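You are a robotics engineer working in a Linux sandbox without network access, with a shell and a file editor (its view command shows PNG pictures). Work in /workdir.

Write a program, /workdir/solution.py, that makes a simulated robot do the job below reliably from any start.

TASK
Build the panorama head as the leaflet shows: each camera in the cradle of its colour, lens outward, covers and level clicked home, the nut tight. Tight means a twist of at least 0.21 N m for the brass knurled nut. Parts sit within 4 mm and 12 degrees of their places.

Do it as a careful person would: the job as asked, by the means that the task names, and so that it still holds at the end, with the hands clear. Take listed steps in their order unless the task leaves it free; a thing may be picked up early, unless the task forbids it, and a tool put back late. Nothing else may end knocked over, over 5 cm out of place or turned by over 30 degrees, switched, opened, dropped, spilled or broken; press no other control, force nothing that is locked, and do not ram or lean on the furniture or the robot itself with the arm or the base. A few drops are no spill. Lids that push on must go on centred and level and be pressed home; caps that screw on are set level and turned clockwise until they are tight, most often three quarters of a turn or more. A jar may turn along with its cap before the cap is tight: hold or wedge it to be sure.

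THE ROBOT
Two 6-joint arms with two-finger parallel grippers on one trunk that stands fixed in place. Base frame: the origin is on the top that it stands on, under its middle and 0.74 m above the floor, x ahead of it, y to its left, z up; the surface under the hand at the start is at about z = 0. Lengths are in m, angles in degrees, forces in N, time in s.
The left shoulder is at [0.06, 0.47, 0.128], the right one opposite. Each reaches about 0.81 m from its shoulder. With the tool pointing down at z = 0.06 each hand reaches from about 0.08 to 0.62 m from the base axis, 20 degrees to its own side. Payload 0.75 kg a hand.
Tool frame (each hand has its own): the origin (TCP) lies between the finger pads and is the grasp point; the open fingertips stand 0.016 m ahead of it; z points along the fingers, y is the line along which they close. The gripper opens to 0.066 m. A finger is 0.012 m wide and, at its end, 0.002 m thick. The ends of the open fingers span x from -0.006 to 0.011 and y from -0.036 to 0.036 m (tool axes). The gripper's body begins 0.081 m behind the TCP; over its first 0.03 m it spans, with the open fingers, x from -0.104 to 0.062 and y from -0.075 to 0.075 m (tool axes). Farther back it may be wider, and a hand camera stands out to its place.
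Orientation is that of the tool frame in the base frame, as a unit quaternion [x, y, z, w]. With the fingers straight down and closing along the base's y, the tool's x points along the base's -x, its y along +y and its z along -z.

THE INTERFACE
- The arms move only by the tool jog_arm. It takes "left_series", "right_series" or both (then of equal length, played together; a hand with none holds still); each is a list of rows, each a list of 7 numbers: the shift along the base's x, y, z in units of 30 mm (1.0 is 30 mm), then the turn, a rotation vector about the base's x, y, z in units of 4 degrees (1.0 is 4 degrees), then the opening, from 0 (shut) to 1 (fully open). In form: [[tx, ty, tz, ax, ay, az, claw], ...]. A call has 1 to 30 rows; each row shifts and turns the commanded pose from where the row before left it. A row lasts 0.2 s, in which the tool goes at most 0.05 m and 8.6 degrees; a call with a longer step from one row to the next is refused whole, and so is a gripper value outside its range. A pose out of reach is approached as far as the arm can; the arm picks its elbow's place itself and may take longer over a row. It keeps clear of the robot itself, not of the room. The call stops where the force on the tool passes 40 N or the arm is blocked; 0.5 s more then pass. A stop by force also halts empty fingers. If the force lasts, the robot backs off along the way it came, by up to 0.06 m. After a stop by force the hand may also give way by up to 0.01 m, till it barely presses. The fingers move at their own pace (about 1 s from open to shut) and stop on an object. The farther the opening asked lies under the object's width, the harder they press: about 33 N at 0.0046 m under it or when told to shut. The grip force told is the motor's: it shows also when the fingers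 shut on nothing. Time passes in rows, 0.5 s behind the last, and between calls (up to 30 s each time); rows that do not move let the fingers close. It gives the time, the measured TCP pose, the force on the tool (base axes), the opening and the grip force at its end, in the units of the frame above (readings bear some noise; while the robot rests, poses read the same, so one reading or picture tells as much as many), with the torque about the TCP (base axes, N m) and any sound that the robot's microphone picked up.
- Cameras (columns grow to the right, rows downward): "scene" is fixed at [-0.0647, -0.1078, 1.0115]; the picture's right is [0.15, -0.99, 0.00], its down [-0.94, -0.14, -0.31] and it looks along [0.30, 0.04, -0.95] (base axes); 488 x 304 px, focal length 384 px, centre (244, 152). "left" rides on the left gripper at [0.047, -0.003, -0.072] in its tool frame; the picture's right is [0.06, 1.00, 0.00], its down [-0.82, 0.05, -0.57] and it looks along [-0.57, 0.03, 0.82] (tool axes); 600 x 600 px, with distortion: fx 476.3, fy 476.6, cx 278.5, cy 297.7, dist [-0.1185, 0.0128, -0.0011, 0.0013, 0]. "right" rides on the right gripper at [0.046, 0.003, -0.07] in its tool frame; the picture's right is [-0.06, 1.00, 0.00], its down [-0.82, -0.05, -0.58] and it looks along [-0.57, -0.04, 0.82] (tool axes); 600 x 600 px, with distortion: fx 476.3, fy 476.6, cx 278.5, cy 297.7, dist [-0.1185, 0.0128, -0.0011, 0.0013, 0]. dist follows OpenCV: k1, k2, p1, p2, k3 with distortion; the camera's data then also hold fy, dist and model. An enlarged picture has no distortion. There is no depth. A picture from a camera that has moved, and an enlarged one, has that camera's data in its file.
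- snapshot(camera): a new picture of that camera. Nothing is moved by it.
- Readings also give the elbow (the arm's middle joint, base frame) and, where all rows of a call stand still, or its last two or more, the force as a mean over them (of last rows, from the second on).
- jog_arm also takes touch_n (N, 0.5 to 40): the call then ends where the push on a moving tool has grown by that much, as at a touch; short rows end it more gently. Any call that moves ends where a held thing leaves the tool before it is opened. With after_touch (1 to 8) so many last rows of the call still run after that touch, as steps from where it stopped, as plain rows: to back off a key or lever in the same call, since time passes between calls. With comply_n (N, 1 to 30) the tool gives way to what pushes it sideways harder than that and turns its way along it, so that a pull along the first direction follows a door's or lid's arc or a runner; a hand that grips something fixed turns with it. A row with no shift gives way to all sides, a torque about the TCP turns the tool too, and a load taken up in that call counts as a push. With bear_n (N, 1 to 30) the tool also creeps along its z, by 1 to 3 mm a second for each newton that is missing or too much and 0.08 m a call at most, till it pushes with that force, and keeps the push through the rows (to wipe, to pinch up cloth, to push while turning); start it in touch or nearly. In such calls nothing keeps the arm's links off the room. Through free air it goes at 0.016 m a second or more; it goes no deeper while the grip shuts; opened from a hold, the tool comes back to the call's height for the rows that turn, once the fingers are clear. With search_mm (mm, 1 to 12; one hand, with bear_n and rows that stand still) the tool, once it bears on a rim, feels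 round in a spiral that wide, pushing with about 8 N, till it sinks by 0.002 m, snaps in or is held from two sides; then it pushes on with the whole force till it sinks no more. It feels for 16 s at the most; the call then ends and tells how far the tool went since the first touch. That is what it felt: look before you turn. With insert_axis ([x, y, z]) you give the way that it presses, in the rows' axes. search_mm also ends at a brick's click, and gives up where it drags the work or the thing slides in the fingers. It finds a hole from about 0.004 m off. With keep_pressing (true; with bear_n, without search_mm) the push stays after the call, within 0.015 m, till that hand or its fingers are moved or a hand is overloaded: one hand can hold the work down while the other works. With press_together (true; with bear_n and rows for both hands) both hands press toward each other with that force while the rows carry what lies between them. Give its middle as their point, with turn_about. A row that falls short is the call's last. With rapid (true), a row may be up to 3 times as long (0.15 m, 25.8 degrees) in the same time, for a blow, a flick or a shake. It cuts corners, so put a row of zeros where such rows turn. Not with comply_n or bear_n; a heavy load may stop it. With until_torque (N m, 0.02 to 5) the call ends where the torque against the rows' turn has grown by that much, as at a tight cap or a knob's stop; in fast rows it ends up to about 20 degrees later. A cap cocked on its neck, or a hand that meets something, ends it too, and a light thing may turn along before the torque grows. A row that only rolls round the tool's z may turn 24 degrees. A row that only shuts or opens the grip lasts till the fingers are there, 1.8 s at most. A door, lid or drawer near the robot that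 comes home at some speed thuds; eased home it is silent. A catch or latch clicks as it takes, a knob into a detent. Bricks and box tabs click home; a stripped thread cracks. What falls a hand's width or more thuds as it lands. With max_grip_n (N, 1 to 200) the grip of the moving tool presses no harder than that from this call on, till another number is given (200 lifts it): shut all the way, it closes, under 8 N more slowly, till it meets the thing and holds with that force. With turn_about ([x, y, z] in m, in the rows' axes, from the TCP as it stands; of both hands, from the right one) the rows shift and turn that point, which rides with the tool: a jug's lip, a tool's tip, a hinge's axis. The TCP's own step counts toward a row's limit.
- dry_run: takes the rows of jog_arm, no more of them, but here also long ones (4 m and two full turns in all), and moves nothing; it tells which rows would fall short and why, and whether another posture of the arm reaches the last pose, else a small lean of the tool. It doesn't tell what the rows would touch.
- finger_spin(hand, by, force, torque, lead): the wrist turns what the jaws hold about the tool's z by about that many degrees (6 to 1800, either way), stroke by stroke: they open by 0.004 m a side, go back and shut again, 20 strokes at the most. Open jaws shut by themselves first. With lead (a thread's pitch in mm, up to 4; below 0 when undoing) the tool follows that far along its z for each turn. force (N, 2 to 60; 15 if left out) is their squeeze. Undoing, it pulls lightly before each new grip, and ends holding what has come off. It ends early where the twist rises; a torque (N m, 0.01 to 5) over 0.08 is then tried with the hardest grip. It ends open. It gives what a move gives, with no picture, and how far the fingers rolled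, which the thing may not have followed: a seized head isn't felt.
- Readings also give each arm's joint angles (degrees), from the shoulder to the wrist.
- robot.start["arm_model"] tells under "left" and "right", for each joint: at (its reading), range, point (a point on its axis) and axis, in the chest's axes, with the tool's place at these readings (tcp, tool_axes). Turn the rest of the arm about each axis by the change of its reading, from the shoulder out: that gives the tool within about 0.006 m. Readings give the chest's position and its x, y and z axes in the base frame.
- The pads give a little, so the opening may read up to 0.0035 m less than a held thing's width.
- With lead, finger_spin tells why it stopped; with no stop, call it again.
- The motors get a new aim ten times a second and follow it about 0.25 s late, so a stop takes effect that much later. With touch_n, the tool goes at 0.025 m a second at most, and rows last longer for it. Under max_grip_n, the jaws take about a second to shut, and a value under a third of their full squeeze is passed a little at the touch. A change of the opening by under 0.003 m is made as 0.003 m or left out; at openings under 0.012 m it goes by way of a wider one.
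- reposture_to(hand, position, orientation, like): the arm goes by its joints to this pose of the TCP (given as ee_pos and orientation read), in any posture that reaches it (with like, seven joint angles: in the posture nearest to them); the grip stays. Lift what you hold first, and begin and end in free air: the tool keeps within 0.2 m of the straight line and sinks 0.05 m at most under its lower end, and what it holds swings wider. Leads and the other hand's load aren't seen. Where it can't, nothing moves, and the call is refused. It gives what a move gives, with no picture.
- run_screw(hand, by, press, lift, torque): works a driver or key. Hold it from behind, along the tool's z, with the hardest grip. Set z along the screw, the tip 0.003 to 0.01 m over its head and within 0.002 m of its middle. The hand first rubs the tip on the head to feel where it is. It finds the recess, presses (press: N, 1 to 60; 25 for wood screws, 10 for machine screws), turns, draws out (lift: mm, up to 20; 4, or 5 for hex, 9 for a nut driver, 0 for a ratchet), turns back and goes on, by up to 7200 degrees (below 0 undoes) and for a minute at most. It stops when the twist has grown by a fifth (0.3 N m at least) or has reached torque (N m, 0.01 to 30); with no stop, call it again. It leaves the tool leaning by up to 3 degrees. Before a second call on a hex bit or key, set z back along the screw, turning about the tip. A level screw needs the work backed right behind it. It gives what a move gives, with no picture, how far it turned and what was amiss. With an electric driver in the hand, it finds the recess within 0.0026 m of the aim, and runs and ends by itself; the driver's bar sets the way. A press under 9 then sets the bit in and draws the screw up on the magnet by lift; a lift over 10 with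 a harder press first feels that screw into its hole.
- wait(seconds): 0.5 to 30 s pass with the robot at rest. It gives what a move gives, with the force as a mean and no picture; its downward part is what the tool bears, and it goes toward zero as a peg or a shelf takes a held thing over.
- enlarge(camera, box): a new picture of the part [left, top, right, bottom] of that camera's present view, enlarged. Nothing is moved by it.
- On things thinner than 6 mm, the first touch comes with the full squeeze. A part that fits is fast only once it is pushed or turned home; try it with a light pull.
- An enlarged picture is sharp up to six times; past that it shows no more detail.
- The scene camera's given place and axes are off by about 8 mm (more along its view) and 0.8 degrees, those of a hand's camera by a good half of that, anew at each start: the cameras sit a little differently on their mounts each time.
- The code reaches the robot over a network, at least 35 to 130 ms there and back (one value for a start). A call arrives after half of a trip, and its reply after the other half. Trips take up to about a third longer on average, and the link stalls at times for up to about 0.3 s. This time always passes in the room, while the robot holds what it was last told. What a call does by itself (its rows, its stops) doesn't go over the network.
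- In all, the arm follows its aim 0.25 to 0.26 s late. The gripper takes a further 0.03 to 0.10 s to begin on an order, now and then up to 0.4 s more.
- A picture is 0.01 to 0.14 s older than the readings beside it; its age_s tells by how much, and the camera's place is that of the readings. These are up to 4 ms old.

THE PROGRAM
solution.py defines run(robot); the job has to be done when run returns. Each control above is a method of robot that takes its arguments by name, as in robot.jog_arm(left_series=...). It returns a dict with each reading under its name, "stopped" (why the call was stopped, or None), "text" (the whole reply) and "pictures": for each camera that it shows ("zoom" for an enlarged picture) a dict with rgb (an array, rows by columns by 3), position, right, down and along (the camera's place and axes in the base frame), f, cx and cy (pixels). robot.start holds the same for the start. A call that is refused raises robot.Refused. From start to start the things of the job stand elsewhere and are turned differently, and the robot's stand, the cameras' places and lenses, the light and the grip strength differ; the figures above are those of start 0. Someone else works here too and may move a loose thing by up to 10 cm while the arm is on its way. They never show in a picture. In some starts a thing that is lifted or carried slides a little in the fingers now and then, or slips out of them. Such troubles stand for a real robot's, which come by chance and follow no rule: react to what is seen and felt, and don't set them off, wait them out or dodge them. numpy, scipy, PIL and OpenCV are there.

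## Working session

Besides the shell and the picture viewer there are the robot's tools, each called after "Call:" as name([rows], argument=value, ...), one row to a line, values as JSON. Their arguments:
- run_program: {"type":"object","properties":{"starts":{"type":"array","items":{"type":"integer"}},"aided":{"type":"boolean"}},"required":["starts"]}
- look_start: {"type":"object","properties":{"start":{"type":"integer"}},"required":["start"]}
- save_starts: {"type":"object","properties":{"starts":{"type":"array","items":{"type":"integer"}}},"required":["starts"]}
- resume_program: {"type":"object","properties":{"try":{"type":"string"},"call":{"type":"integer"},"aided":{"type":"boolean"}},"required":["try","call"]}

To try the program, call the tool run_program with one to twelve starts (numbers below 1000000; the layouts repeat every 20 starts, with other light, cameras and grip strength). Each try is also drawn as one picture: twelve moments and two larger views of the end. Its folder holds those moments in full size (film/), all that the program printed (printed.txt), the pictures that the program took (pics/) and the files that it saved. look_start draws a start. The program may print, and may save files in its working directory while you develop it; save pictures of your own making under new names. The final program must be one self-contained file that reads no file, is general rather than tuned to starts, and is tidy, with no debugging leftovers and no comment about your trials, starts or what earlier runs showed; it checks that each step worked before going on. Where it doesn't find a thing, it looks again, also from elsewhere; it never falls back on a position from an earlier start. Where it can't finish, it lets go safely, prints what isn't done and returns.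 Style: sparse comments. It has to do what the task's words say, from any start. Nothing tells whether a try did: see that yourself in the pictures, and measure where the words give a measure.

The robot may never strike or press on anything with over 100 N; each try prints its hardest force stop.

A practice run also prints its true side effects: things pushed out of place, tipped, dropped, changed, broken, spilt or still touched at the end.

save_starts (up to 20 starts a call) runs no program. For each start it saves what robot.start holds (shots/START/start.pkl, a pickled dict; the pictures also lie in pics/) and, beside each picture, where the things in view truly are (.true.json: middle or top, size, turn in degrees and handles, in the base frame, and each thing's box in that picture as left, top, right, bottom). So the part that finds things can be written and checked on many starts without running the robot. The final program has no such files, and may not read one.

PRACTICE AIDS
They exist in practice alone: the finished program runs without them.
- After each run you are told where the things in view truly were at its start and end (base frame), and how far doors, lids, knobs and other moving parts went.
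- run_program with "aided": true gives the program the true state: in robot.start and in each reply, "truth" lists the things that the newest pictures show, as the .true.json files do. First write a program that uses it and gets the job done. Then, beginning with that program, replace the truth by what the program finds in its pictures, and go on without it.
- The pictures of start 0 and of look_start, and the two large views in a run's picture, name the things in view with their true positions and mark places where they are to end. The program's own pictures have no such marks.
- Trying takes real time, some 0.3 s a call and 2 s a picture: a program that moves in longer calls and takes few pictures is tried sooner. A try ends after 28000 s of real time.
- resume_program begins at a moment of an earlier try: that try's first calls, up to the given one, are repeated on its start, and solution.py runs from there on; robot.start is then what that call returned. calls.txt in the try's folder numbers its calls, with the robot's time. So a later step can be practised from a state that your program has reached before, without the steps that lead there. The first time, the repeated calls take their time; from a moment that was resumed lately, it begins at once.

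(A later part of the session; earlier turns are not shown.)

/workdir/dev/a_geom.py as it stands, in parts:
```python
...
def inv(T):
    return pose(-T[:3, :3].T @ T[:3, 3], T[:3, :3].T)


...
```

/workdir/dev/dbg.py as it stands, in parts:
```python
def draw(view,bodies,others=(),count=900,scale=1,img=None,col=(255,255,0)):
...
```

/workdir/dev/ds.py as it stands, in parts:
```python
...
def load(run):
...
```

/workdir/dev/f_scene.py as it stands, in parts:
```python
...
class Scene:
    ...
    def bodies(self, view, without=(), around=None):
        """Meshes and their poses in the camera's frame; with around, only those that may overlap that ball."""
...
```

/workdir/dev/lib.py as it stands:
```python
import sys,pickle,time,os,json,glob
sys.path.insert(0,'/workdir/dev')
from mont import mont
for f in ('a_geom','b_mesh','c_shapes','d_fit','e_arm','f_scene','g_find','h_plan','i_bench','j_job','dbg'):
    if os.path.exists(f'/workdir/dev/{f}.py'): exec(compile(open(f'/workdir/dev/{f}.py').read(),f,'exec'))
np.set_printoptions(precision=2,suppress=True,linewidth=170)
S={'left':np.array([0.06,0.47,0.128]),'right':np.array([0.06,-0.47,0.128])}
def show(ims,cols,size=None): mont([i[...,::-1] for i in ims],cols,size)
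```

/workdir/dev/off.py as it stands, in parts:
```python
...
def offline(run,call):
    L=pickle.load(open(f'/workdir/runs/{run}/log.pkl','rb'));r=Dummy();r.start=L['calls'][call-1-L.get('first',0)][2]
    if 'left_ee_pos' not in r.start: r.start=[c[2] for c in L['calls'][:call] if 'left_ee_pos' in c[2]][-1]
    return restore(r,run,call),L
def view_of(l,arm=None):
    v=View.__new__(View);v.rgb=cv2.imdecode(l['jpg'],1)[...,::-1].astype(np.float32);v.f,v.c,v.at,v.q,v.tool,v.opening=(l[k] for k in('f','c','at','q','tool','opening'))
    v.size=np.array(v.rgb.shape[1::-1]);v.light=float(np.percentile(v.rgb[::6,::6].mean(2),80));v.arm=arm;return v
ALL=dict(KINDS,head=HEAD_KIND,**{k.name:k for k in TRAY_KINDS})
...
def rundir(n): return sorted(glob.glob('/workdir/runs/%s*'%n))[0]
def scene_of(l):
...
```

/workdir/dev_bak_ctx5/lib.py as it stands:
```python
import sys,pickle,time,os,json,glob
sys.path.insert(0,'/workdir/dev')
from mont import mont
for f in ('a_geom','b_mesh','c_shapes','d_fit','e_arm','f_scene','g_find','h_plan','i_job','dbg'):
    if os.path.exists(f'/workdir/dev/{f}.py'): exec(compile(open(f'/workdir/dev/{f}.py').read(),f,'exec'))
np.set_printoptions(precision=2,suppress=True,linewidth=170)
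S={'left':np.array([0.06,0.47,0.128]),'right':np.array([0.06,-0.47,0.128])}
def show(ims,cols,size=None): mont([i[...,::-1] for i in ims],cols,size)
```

Call:
run_program(starts=[2,8,14], aided=true)

```text
start 2: the program ran to its end; ended at 705 s after 364 calls; force stops 0; side effects: none; picture: runs/023_start2/film.png
truly, at the start (base frame, m): round steel head middle [0.368, 0.0, 0.052], turned -90.0 degrees; red mini camera middle [0.282, 0.198, 0.026], turned 77.0 degrees; yellow power cell middle [0.345, 0.163, 0.021], turned 42.0 degrees; green mini camera middle [0.401, 0.244, 0.026], turned -23.0 degrees; yellow power cell middle [0.278, 0.324, 0.021], turned 4.0 degrees; blue mini camera middle [0.467, 0.263, 0.026], turned -92.0 degrees; yellow power cell middle [0.414, 0.304, 0.021], turned -80.0 degrees; silver spacer tube middle [0.338, -0.169, 0.033], turned -90.0 degrees; orange three-armed clamp middle [0.445, -0.193, 0.013], turned 7.0 degrees; black cell cover middle [0.291, -0.164, 0.011], turned 51.0 degrees; black cell cover middle [0.148, -0.245, 0.007], turned -146.0 degrees; black cell cover middle [0.075, -0.316, 0.007], turned -56.0 degrees; brass knurled nut middle [0.391, -0.324, 0.012], turned -169.0 degrees; white bubble level middle [0.369, -0.279, 0.015], turned -67.0 degrees; green camera tray middle [0.385, 0.224, 0.007], turned -93.0 degrees; green clamp parts tray middle [0.368, -0.235, 0.005], turned -90.0 degrees
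truly, at the end (base frame, m): round steel head middle [0.368, 0.0, 0.052], turned -90.0 degrees; red mini camera middle [0.313, 0.001, 0.036], turned -90.0 degrees; yellow power cell middle [0.394, 0.045, 0.05], turned -30.0 degrees; green mini camera middle [0.395, -0.047, 0.036], turned 30.0 degrees; yellow power cell middle [0.316, 0.001, 0.05], turned 90.0 degrees; blue mini camera middle [0.396, 0.047, 0.036], turned 150.0 degrees; yellow power cell middle [0.393, -0.044, 0.05], turned -150.0 degrees; silver spacer tube middle [0.367, 0.0, 0.043], turned -34.0 degrees; orange three-armed clamp middle [0.445, -0.193, 0.013], turned 7.0 degrees; black cell cover middle [0.394, -0.044, 0.065], turned 30.0 degrees; black cell cover middle [0.394, 0.045, 0.065], turned 150.0 degrees; black cell cover middle [0.075, -0.316, 0.007], turned -56.0 degrees; brass knurled nut middle [0.391, -0.324, 0.012], turned -169.0 degrees; white bubble level middle [0.335, -0.057, 0.025], turned 2.0 degrees; towel middle [0.351, 0.515, 0.029], its own corners [[0.446, 0.472, 0.005], [0.413, 0.565, 0.001], [0.267, 0.523, 0.001], [0.308, 0.459, 0.001]], 29% lying open; green camera tray middle [0.385, 0.225, 0.007], turned -93.0 degrees
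ed camera's cover: the right arm was stopped: stopped in row 4 (right hand): the arm was blocked (upper arm on something outside); the commanded pose is now the measured one
Setback with the red camera's cover: the right arm was stopped: stopped in row 4 (right hand): the arm was blocked (upper arm on something outside); the commanded pose is now the measured one
Setback with the red camera's cover: the right arm was stopped: stopped in row 4 (right hand): the arm was blocked (upper arm on something outside); the commanded pose is now the measured one
Setback with the red camera's cover: the right arm was stopped: stopped in row 4 (right hand): the arm was blocked (upper arm on something outside); the commanded pose is now the measured one
Setback with the red camera's cover: the right arm was stopped: stopped in row 4 (right hand): the arm was blocked (upper arm on something outside); the commanded pose is now the measured one
Setback with the red camera's cover: the right arm was stopped: stopped in row 4 (right hand): the arm was blocked (upper arm on something outside); the commanded pose is now the measured one
Setback with the red camera's cover: the right arm was stopped: stopped in row 4 (right hand): the arm was blocked (upper arm on something outside); the commanded pose is now the measured one
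Setback with the red camera's cover: the right arm was stopped: stopped in row 6 (right hand): the arm was blocked (upper arm on something outside); the commanded pose is now the measured one
Setback with the red camera's cover: the right arm was stopped: stopped in row 6 (right hand): the arm was blocked (upper arm on something outside); the commanded pose is now the measured one
Setback with the red camera's cover: the right arm was stopped: stopped in row 6 (right hand): the arm was blocked (upper arm on something outside); the commanded pose is now the measured one
Setback in leaving: the right arm was stopped: stopped in row 5 (right hand): the arm was blocked (upper arm on something outside); the commanded pose is now the measured one
Setback in leaving: the right arm was stopped: stopped in row 5 (right hand): the arm was blocked (upper arm on something outside); the commanded pose is now the measured one
Setback in leaving: the right arm was stopped: stopped in row 5 (right hand): the arm was blocked (upper arm on something outside); the commanded pose is now the measured one
Not done: the red camera's cover, the clamp, the nut, tightening the nut

start 8: the program ran to its end; ended at 1312 s after 628 calls; force stops 0; side effects: none; picture: runs/023_start8/film.png
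truly, at the start (base frame, m): round steel head middle [0.411, -0.006, 0.052], turned 86.0 degrees; red mini camera middle [0.291, 0.262, 0.026], turned 127.0 degrees; yellow power cell middle [0.22, 0.162, 0.017], turned 119.0 degrees; green mini camera middle [0.39, 0.292, 0.026], turned 92.0 degrees; yellow power cell middle [0.448, 0.116, 0.017], turned 179.0 degrees; blue mini camera middle [0.471, 0.246, 0.026], turned 119.0 degrees; yellow power cell middle [0.397, 0.222, 0.021], turned -61.0 degrees; silver spacer tube middle [0.333, -0.155, 0.033], turned 12.0 degrees; orange three-armed clamp middle [0.453, -0.251, 0.013], turned 155.0 degrees; black cell cover middle [0.276, -0.169, 0.011], turned -90.0 degrees; black cell cover middle [0.143, -0.2, 0.007], turned -14.0 degrees; black cell cover middle [0.168, -0.303, 0.007], turned 137.0 degrees; brass knurled nut middle [0.317, -0.319, 0.012], turned 57.0 degrees; white bubble level middle [0.348, -0.249, 0.015], turned 43.0 degrees; green clamp parts tray middle [0.368, -0.235, 0.005], turned -90.0 degrees; green camera tray middle [0.368, 0.235, 0.007], turned -90.0 degrees
truly, at the end (base frame, m): round steel head middle [0.411, -0.006, 0.052], turned 86.0 degrees; red mini camera middle [0.465, -0.01, 0.036], turned 86.0 degrees; green mini camera middle [0.386, 0.042, 0.036], turned -154.0 degrees; yellow power cell middle [0.381, -0.05, 0.05], turned 146.0 degrees; blue mini camera middle [0.38, -0.052, 0.036], turned -34.0 degrees; yellow power cell middle [0.388, 0.04, 0.05], turned -154.0 degrees; orange three-armed clamp middle [0.406, 0.004, 0.081], turned -153.0 degrees; black cell cover middle [0.388, 0.04, 0.065], turned 26.0 degrees; black cell cover middle [0.381, -0.049, 0.065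], turned -34.0 degrees; black cell cover middle [0.462, -0.01, 0.065], turned 86.0 degrees; brass knurled nut middle [0.259, -0.062, 0.008], turned 75.0 degrees; white bubble level middle [0.448, 0.049, 0.025], turned 72.0 degrees; towel middle [0.351, 0.515, 0.029], its own corners [[0.446, 0.472, 0.005], [0.413, 0.564, 0.001], [0.267, 0.523, 0.001], [0.308, 0.459, 0.001]], 29% lying open; teal t-shirt middle [0.357, -0.556, 0.032], its own corners (two of the hem, then the upper outer ends) [[0.343, -0.471, 0.002], [0.361, -0.548, 0.001], [0.259, -0.604, 0.001], [0.431, -0.499, 0.001]], the middle of its top edge [0.329, -0.646, 0.002], 21% lying open; green clamp parts tray middle [0.368, -0.235, 0.005], turned -90.0 degrees; green camera tray middle [0.368, 0.235, 0.007], turned -90.0 degrees
Setback with the nut: the head is not where it was
Setback with the nut: the head is not where it was
Setback with the nut: the head is not where it was
Setback with the nut: the head is not where it was
Setback with the nut: its seat is out of reach as it is held
Setback with the nut: its seat is out of reach as it is held
Setback with the nut: the head is not where it was
Setback with the nut: the head is not where it was
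Setback with the nut: it cannot be fitted as it is held
Not done: the nut, tightening the nut

start 14: the program ran to its end; ended at 803 s after 341 calls; force stops 0; side effects: none; picture: runs/023_start14/film.png
truly, at the start (base frame, m): round steel head middle [0.368, -0.05, 0.052], turned -90.0 degrees; red mini camera middle [0.251, 0.258, 0.026], turned -124.0 degrees; yellow power cell middle [0.273, 0.175, 0.021], turned -154.0 degrees; green mini camera middle [0.371, 0.212, 0.026], turned 74.0 degrees; yellow power cell middle [0.387, 0.292, 0.021], turned 10.0 degrees; blue mini camera middle [0.462, 0.205, 0.026], turned 80.0 degrees; yellow power cell middle [0.329, 0.155, 0.021], turned 14.0 degrees; silver spacer tube middle [0.276, -0.225, 0.033], turned -62.0 degrees; orange three-armed clamp middle [0.434, -0.285, 0.013], turned -90.0 degrees; black cell cover middle [0.347, -0.278, 0.011], turned -64.0 degrees; black cell cover middle [0.259, -0.29, 0.011], turned 58.0 degrees; black cell cover middle [0.137, -0.285, 0.007], turned 149.0 degrees; brass knurled nut middle [0.338, -0.351, 0.012], turned -90.0 degrees; white bubble level middle [0.429, -0.428, 0.011], turned -180.0 degrees; green camera tray middle [0.358, 0.2, 0.007], turned -89.0 degrees; green clamp parts tray middle [0.368, -0.285, 0.005], turned -90.0 degrees
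truly, at the end (base frame, m): round steel head middle [0.368, -0.05, 0.052], turned -90.0 degrees; red mini camera middle [0.314, -0.05, 0.036], turned -90.0 degrees; yellow power cell middle [0.394, -0.093, 0.05], turned 30.0 degrees; green mini camera middle [0.395, -0.097, 0.036], turned 30.0 degrees; yellow power cell middle [0.387, 0.291, 0.021], turned 10.0 degrees; blue mini camera middle [0.395, -0.002, 0.036], turned 150.0 degrees; yellow power cell middle [0.393, -0.005, 0.05], turned 150.0 degrees; silver spacer tube middle [0.368, -0.049, 0.043], turned 33.0 degrees; orange three-armed clamp middle [0.434, -0.285, 0.013], turned -90.0 degrees; black cell cover middle [0.347, -0.278, 0.011], turned -64.0 degrees; black cell cover middle [0.259, -0.29, 0.011], turned 58.0 degrees; black cell cover middle [0.137, -0.285, 0.007], turned 149.0 degrees; brass knurled nut middle [0.338, -0.351, 0.012], turned -90.0 degrees; white bubble level middle [0.335, -0.107, 0.025], turned 46.0 degrees; towel middle [0.351, 0.465, 0.029], its own corners [[0.446, 0.422, 0.005], [0.413, 0.515, 0.001], [0.267, 0.473, 0.001], [0.308, 0.409, 0.001]], 29% lying open; green clamp parts tray middle [0.368, -0.285, 0.005], turned -90.0 degrees
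Not done: the red camera's cell, the blue camera's cover, the green camera's cover, the red camera's cover, the clamp, the nut, tightening the nut
```

```bash
cd /workdir/runs && grep -v "candidate\|twins" 023_start2/notes.txt | cut -c1-150 | sed -n '18,62p'; echo ...; grep -v "candidate\|twins" 023_start2/notes.txt | cut -c1-170 | grep -A8 "STEP the red camera's cover 1 "; echo; grep -A7 "STEP the red camera's cell [12] " 023_start14/notes.txt | cut -c1-150; grep STEP 023_start8/notes.txt | cut -c1-60 | awk '{printf "%s | ", $0}' | cut -c1-900
```

```text
  60 stock 26 0.60 #0..25
  60 shows head 0.93 [-0. -0. -0. -0. -0.  0.]
  60 stock taken True
  60 STEP the spacer tube 1 t=143 cpu=40
  60 PLAN the spacer tube right 0.63 False 7.26 28.0mm
  62 inspect #26 tube found 0.93/0 [ 0.1 -1.   0.1 -1.  -0.6 -0. ]
  63 approach [-0.7 -1.   1.5 -0.1 -0.1 -0. ] [0.5 0.  1.9]
  64 approach [-0.1 -1.9  1.4 -0.1 -0.1 -0. ] [0.  1.  1.7]
  65 settled 0.95 [-0.2 -0.9  0.   0.1  0.1  0. ] [-0.2 -0.5  2.1]
  66 grip 27.4mm 28.0mm
  70 in hand #27 tube found 0.95/144 [-0.  -0.3  0.3 -0.1  0.2  0. ]
  70 head #28 head found 0.97/269 [-0.  -0.4 -0.1 -0.  -0.   0. ]
  72 in hand #29 tube found 0.95/146 [-0.  0.  0.  0. -0.  0.]
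  72 head #30 head found 0.99/261 [-0.1  0.1 -0.3 -0.  -0.  -0. ]
  72 aimed 0.99 98.0mm [-0.2  0.6 98.   0.9 -0.5  0.3]
  73 entered 83.6mm [-0.5  0.  83.6 -0.5  0.2  0.4] [-0.1 -0.6  0.6]
  82 down -0.2mm [-0.6 -0.2 -0.2  0.  -0.  -0.1] [1.5 1.9 9.9]
  84 in hand #31 tube found 0.96/76 [ 0.5  0.4  0.3  0.3 -0.5 -0. ]
  84 borne 7 -0.5mm [-0.6  0.6 -0.5  0.5 -0.4 -0.1] [0.8 0.9 8.7] False
  88 after #32 tube found 0.92/0 [-0.8 -0.4 -0.2  0.4 -0.3  0. ]
  88 STEP the level 1 t=220 cpu=41
  88 PLAN the level right 24.6mm False 0.49 22.0mm
  90 inspect #33 level found 0.97/0 [-0.6  0.  -0.3 -0.   0.6  0. ]
  91 approach [-1.6  0.6 -0.5 -0.   0.1  0.1] [ 0.2 -0.6  1.4]
  93 approach [-0.8 -1.   0.3 -0.2  0.3  0.1] [1.1 0.3 2.7]
  95 settled 0.97 [-0.6  0.3 -1.   0.2  0.2 -0.2] [1.2 1.4 1.8]
  96 grip 20.7mm 22.0mm
  99 in hand #34 level found 0.91/187 [ 0.3  0.2  0.5  0.  -0.2 -0. ]
  99 head #35 head found 0.91/267 [ 0.2 -0.2  0.3  0.  -0.   0. ]
 101 in hand #36 level found 0.81/185 [-0.1  0.  -0.1 -0.   0.2  0. ]
 101 head #37 head found 0.64/153 [-0.3  0.3 -0.2  0.  -0.  -0. ]
 102 aimed 0.69 16.1mm [ 0.9  1.2 16.1  0.6 -0.4  0.2]
 103 entered 4.7mm [ 0.6  0.6  4.7 -0.3  0.  -0.2] [0.6 0.9 1.8]
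 104 down 1.4mm [ 0.7  0.5  1.4 -0.  -0.2 -0.2] [ 1.8  2.4 13.4]
 106 in hand #38 level found 0.81/185 [ 0.2  1.2 -0.8  1.9 -0.3  0. ]
 106 borne 7 0.2mm [ 0.5  1.6  0.2  2.  -0.4 -0.2] [ 1.1  1.8 13.5] False
 107   ~ heard: snap None
 107 pushed 12 [ 2.9  3.9 15.9] True 13.0mm
 111 after #39 level found 0.90/0 [0.1 0.  0.4 0.3 0.  0. ]
 111 STEP the blue camera 1 t=257 cpu=42
 111 PLAN the blue camera left 6.9mm False 0.52 58.0mm
 114 inspect #40 blue camera found 0.81/0 [ 0.3 -0.1  0.1  0.4 -0.4  0.5]
 115 approach [-0.9  0.7  2.   0.1 -0.3 -0. ] [1.1 0.5 1.8]
 116 approach [ 0.3  0.4  2.5 -0.1 -0.2  0.1] [ 1.  -0.8  1.5]
 117 settled 0.57 [ 0.4  0.4  0.5 -0.1 -0.2  0.1] [0.8 0.2 2.4]
...
 321 STEP the red camera's cover 1 t=622 cpu=55
 321 PLAN the red camera's cover right 1.63 False 6.19 21.0mm
 322   ~ stopped in row 29 (right hand): the arm was blocked (upper arm on something outside); the commanded pose is now the measured one
 322 TROUBLE Setback('the right arm was stopped: stopped in row 29 (right hand): the arm was blocked (upper arm on something outside); the commanded pose is now the measu
 322 STEP the red camera's cover 2 t=628 cpu=55
 324 PLAN the red camera's cover right 1.63 False 6.19 21.0mm
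 325   ~ stopped in row 4 (right hand): the arm was blocked (upper arm on something outside); the commanded pose is now the measured one
 325 TROUBLE Setback('the right arm was stopped: stopped in row 4 (right hand): the arm was blocked (upper arm on something outside); the commanded pose is now the measur
 325 STEP the red camera's cover 3 t=634 cpu=56

 302 STEP the red camera's cell 1 t=604 cpu=64
 302 PLAN the red camera's cell left 4.62 False 14.89 32.0mm
 305 twins cell 4.41/0.50 4.67/0.95
 305 inspect #83 cell found 0.95/0 [   1.4   -1.3   35.  -176.8  -32.5   -2.2]
 305 STEP the red camera's cell 2 t=617 cpu=65
 305 PLAN the red camera's cell left 12.54 True 52.56 32.0mm
 308 twins cell 1.17/0.40 3.16/0.92
 308 inspect #84 cell found 0.92/0 [  -0.3    0.1  -34.  -176.6  -31.9   -1.8]
 308 STEP the red camera's cell 3 t=636 cpu=71
 308 PLAN the red camera's cell left 4.63 False 15.55 32.0mm
 311 twins cell 4.40/0.49 4.47/0.95
 311 inspect #85 cell found 0.95/0 [   0.2   -0.2   34.2 -177.   -31.8   -0.9]
   0 STEP the head 1 t=0 cpu=0 |   69 STEP the spacer tube 1 t=168 cpu=46 |  100 STEP the level 1 t=249 cpu=47 |  116 STEP the level 2 t=283 cpu=50 |  151 STEP the blue camera 1 t=345 cpu=51 |  174 STEP the green camera 1 t=387 cpu=51 |  197 STEP the red camera 1 t=433 cpu=53 |  231 STEP the blue camera's cell 1 t=489 cpu=55 |  251 STEP the blue camera's cell 2 t=533 cpu=63 |  276 STEP the green camera's cell 1 t=587 cpu=76 |  299 STEP the red camera's cell 1 t=630 cpu=77 |  325 STEP the blue camera's cover 1 t=676 cpu=79 |  359 STEP the green camera's cover 1 t=735 cpu=80 |  390 STEP the red camera's cover 1 t=782 cpu=81 |  421 STEP the clamp 1 t=842 cpu=82 |  480 STEP the nut 1 t=959 cpu=88 |  497 STEP the nut 2 t=992 cpu=89 |  511 STEP the nut 3 t=1029 cpu=91 |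  525 STEP the nut 4 t=1068 cpu=93 |  543 STEP the nut 5 t=1111 cpu=95 |  555 STEP the nut 6 t=1136 cpu=96 |  569 STEP the nut
```

```bash
cd /workdir/dev && grep -A16 "STEP the nut 1 " ../runs/023_start8/notes.txt | cut -c1-130; grep -A22 "STEP the clamp 1 " ../runs/023_start8/notes.txt | cut -c1-130 | grep -v "approach\|twins"; python - <<'E'
from off import *
L=pickle.load(open('/workdir/runs/023_start2/log.pkl','rb'))
for c in L['calls'][319:326]: print(c[0],c[2].get('right_joint angles'),c[2].get('right_elbow'),c[2].get('right_ee_pos'))
E
cat > see2.py <<'E'
from off import *
ims=[]
for a in sys.argv[1:]:
    r,i=a.split(':');l=pickle.load(open(rundir(r)+'/log.pkl','rb'))['log'][int(i)];v=view_of(l)
    if 'T' in l:
        sc,v,th=scene_of(l);im=draw(v,[(ALL[l['kind']].mesh,inv(v.at)@l['T'])],sc.bodies(v,[th]),count=160)
    else: im=draw(v,[])
    cv2.putText(im,'%s %s %s %.2f'%(i,l.get('what'),l.get('kind'),l.get('found',0)),(5,20),0,0.6,(255,0,255),2);ims.append(im)
show(ims,min(3,len(ims)) if len(ims)!=4 else 4,430 if len(ims)!=4 else 340)
E
```

```text
 480 STEP the nut 1 t=959 cpu=88
 480 PLAN the nut right 9.32 False 0.92 30.0mm
 483 twins nut 3.23/0.94 2.35/0.48
 483 inspect #140 nut found 0.94/0 [ 1.  -0.3  0.5  0.3 -0.3 -0. ]
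 484 approach [-1.1 -1.   1.8 -0.2  0.3 -0. ] [1.6 0.9 3.3]
 486 approach [-1.5 -0.8  2.3  0.2  0.2  0.2] [2.1 0.1 3.8]
 490 settled 0.95 [-0.1  0.3 -0.9  0.2 -0.   0.3] [ 4.   3.4 -2.4]
 491 grip 29.1mm 30.0mm
 495 in hand #141 nut found 0.91/143 [-0.2  0.2 -0.   0.5 -0.1  0. ]
 495 head #142 head found 0.59/135 [ 2.1  0.7  0.4  0.   0.  -0.6]
 497 in hand #143 nut found 0.95/142 [-0.1 -0.  -0.1 -0.   0.1  0. ]
 497 head #144 head found 0.53/115 [ 0.3  0.1 -0.1 -0.  -0.  -0. ]
 497 TROUBLE Setback('the head is not where it was')
 497 STEP the nut 2 t=992 cpu=89
 507 stock 3 0.60 #145..147
 507 shows head 0.67 [-0.6  0.1 -0.3  0.  -0.  -0. ]
 507 stock taken True
 421 STEP the clamp 1 t=842 cpu=82
 449 stock 12 0.47 #121..132
 449 shows head 0.73 [-1.6  0.1 -1.   0.  -0.  -0.1]
 449 shows nut 0.77 [-0.3 -0.9  0.1 -0.9 -0.2  0. ]
 449 shows clamp 0.0mm [0. 0. 0. 0. 0. 0.]
 449 candidate clamp 0.92 [ 448.8 -259.8   12.3] 0.74
 449 stock taken True
 449 PLAN the clamp right 1.80 False 14.29 30.0mm
 453 inspect #133 clamp found 0.88/0 [ 0.9  0.1  0.8 -0.2 -0.7 -0. ]
 458 settled 0.59 [-0.1 -0.6  0.4 -0.1 -0.   0. ] [-5.3 -2.9  1.3]
 459 grip 28.4mm 30.0mm
 462 in hand #134 clamp found 0.80/94 [ 0.5  0.2 -0.1 -0.3  0.3  0.1]
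 462 head #135 head found 0.75/114 [-0.2 -0.7  0.7  0.  -0.   0.4]
 464 in hand #136 clamp found 0.81/94 [-0.1 -0.2  0.1  0.1 -0.1 -0. ]
 464 head #137 head found 0.63/107 [-0.3 -0.3  0.2 -0.  -0.   0.1]
 468 aimed 0.79 36.6mm [ 0.1  0.5 36.6  0.8 -0.4 -0. ]
 469 entered 33.2mm [ 1.   0.2 33.2  0.6 -0.5  0. ] [0.3 0.4 1.2]
 474 down 2.2mm [ 2.6  0.2  2.2  0.5 -0.6 -0.2] [-0.3 -3.5 -0.5]
 476 in hand #138 clamp found 0.83/88 [-0.1 -0.1  0.1  0.1 -0.3 -0. ]
jog_arm [52.0, 38.3, 0.0, 57.6, 0.6, 80.2, 23.8] [0.203, -0.287, 0.3271] [0.3937, -0.0394, 0.0964]
enlarge None None None
jog_arm [88.0, -42.6, 0.0, 135.5, -4.0, 63.3, -17.3] [0.054, -0.6291, 0.389] [0.0804, -0.2495, 0.1916]
jog_arm [88.2, -42.6, 0.0, 135.3, -4.0, 63.2, -17.3] [0.0548, -0.6287, 0.389] [0.0796, -0.2483, 0.1933]
jog_arm [88.1, -42.6, 0.0, 135.2, -4.0, 63.2, -17.3] [0.0548, -0.6287, 0.389] [0.0796, -0.2482, 0.1938]
jog_arm [88.5, -40.2, 0.0, 136.0, -3.7, 61.7, -20.6] [0.0562, -0.6181, 0.3959] [0.0771, -0.2433, 0.1815]
jog_arm [88.5, -40.2, 0.0, 136.0, -3.8, 61.7, -20.5] [0.0562, -0.6181, 0.3959] [0.0773, -0.2432, 0.1815]
```

```bash
cd /workdir/dev && python see2.py 023_start14:83 023_start14:84 023_start8:142 023_start8:144 && cp ../pics/a.png ../pics/b.png && ls ../runs/023_start2/film | head -20 && python - <<'E'
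import cv2,glob
f=sorted(glob.glob('/workdir/runs/023_start2/film/*'))[-1];im=cv2.imread(f);print(f,im.shape);cv2.imwrite('/workdir/pics/a.png',cv2.resize(im,None,fx=min(1,900/im.shape[1]),fy=min(1,900/im.shape[1])))
E
```

```text
00_0s.png
01_21s.png
02_54s.png
03_82s.png
04_115s.png
05_179s.png
06_242s.png
07_306s.png
08_382s.png
09_476s.png
10_589s.png
11_705s.png
/workdir/runs/023_start2/film/11_705s.png (400, 640, 3)
```

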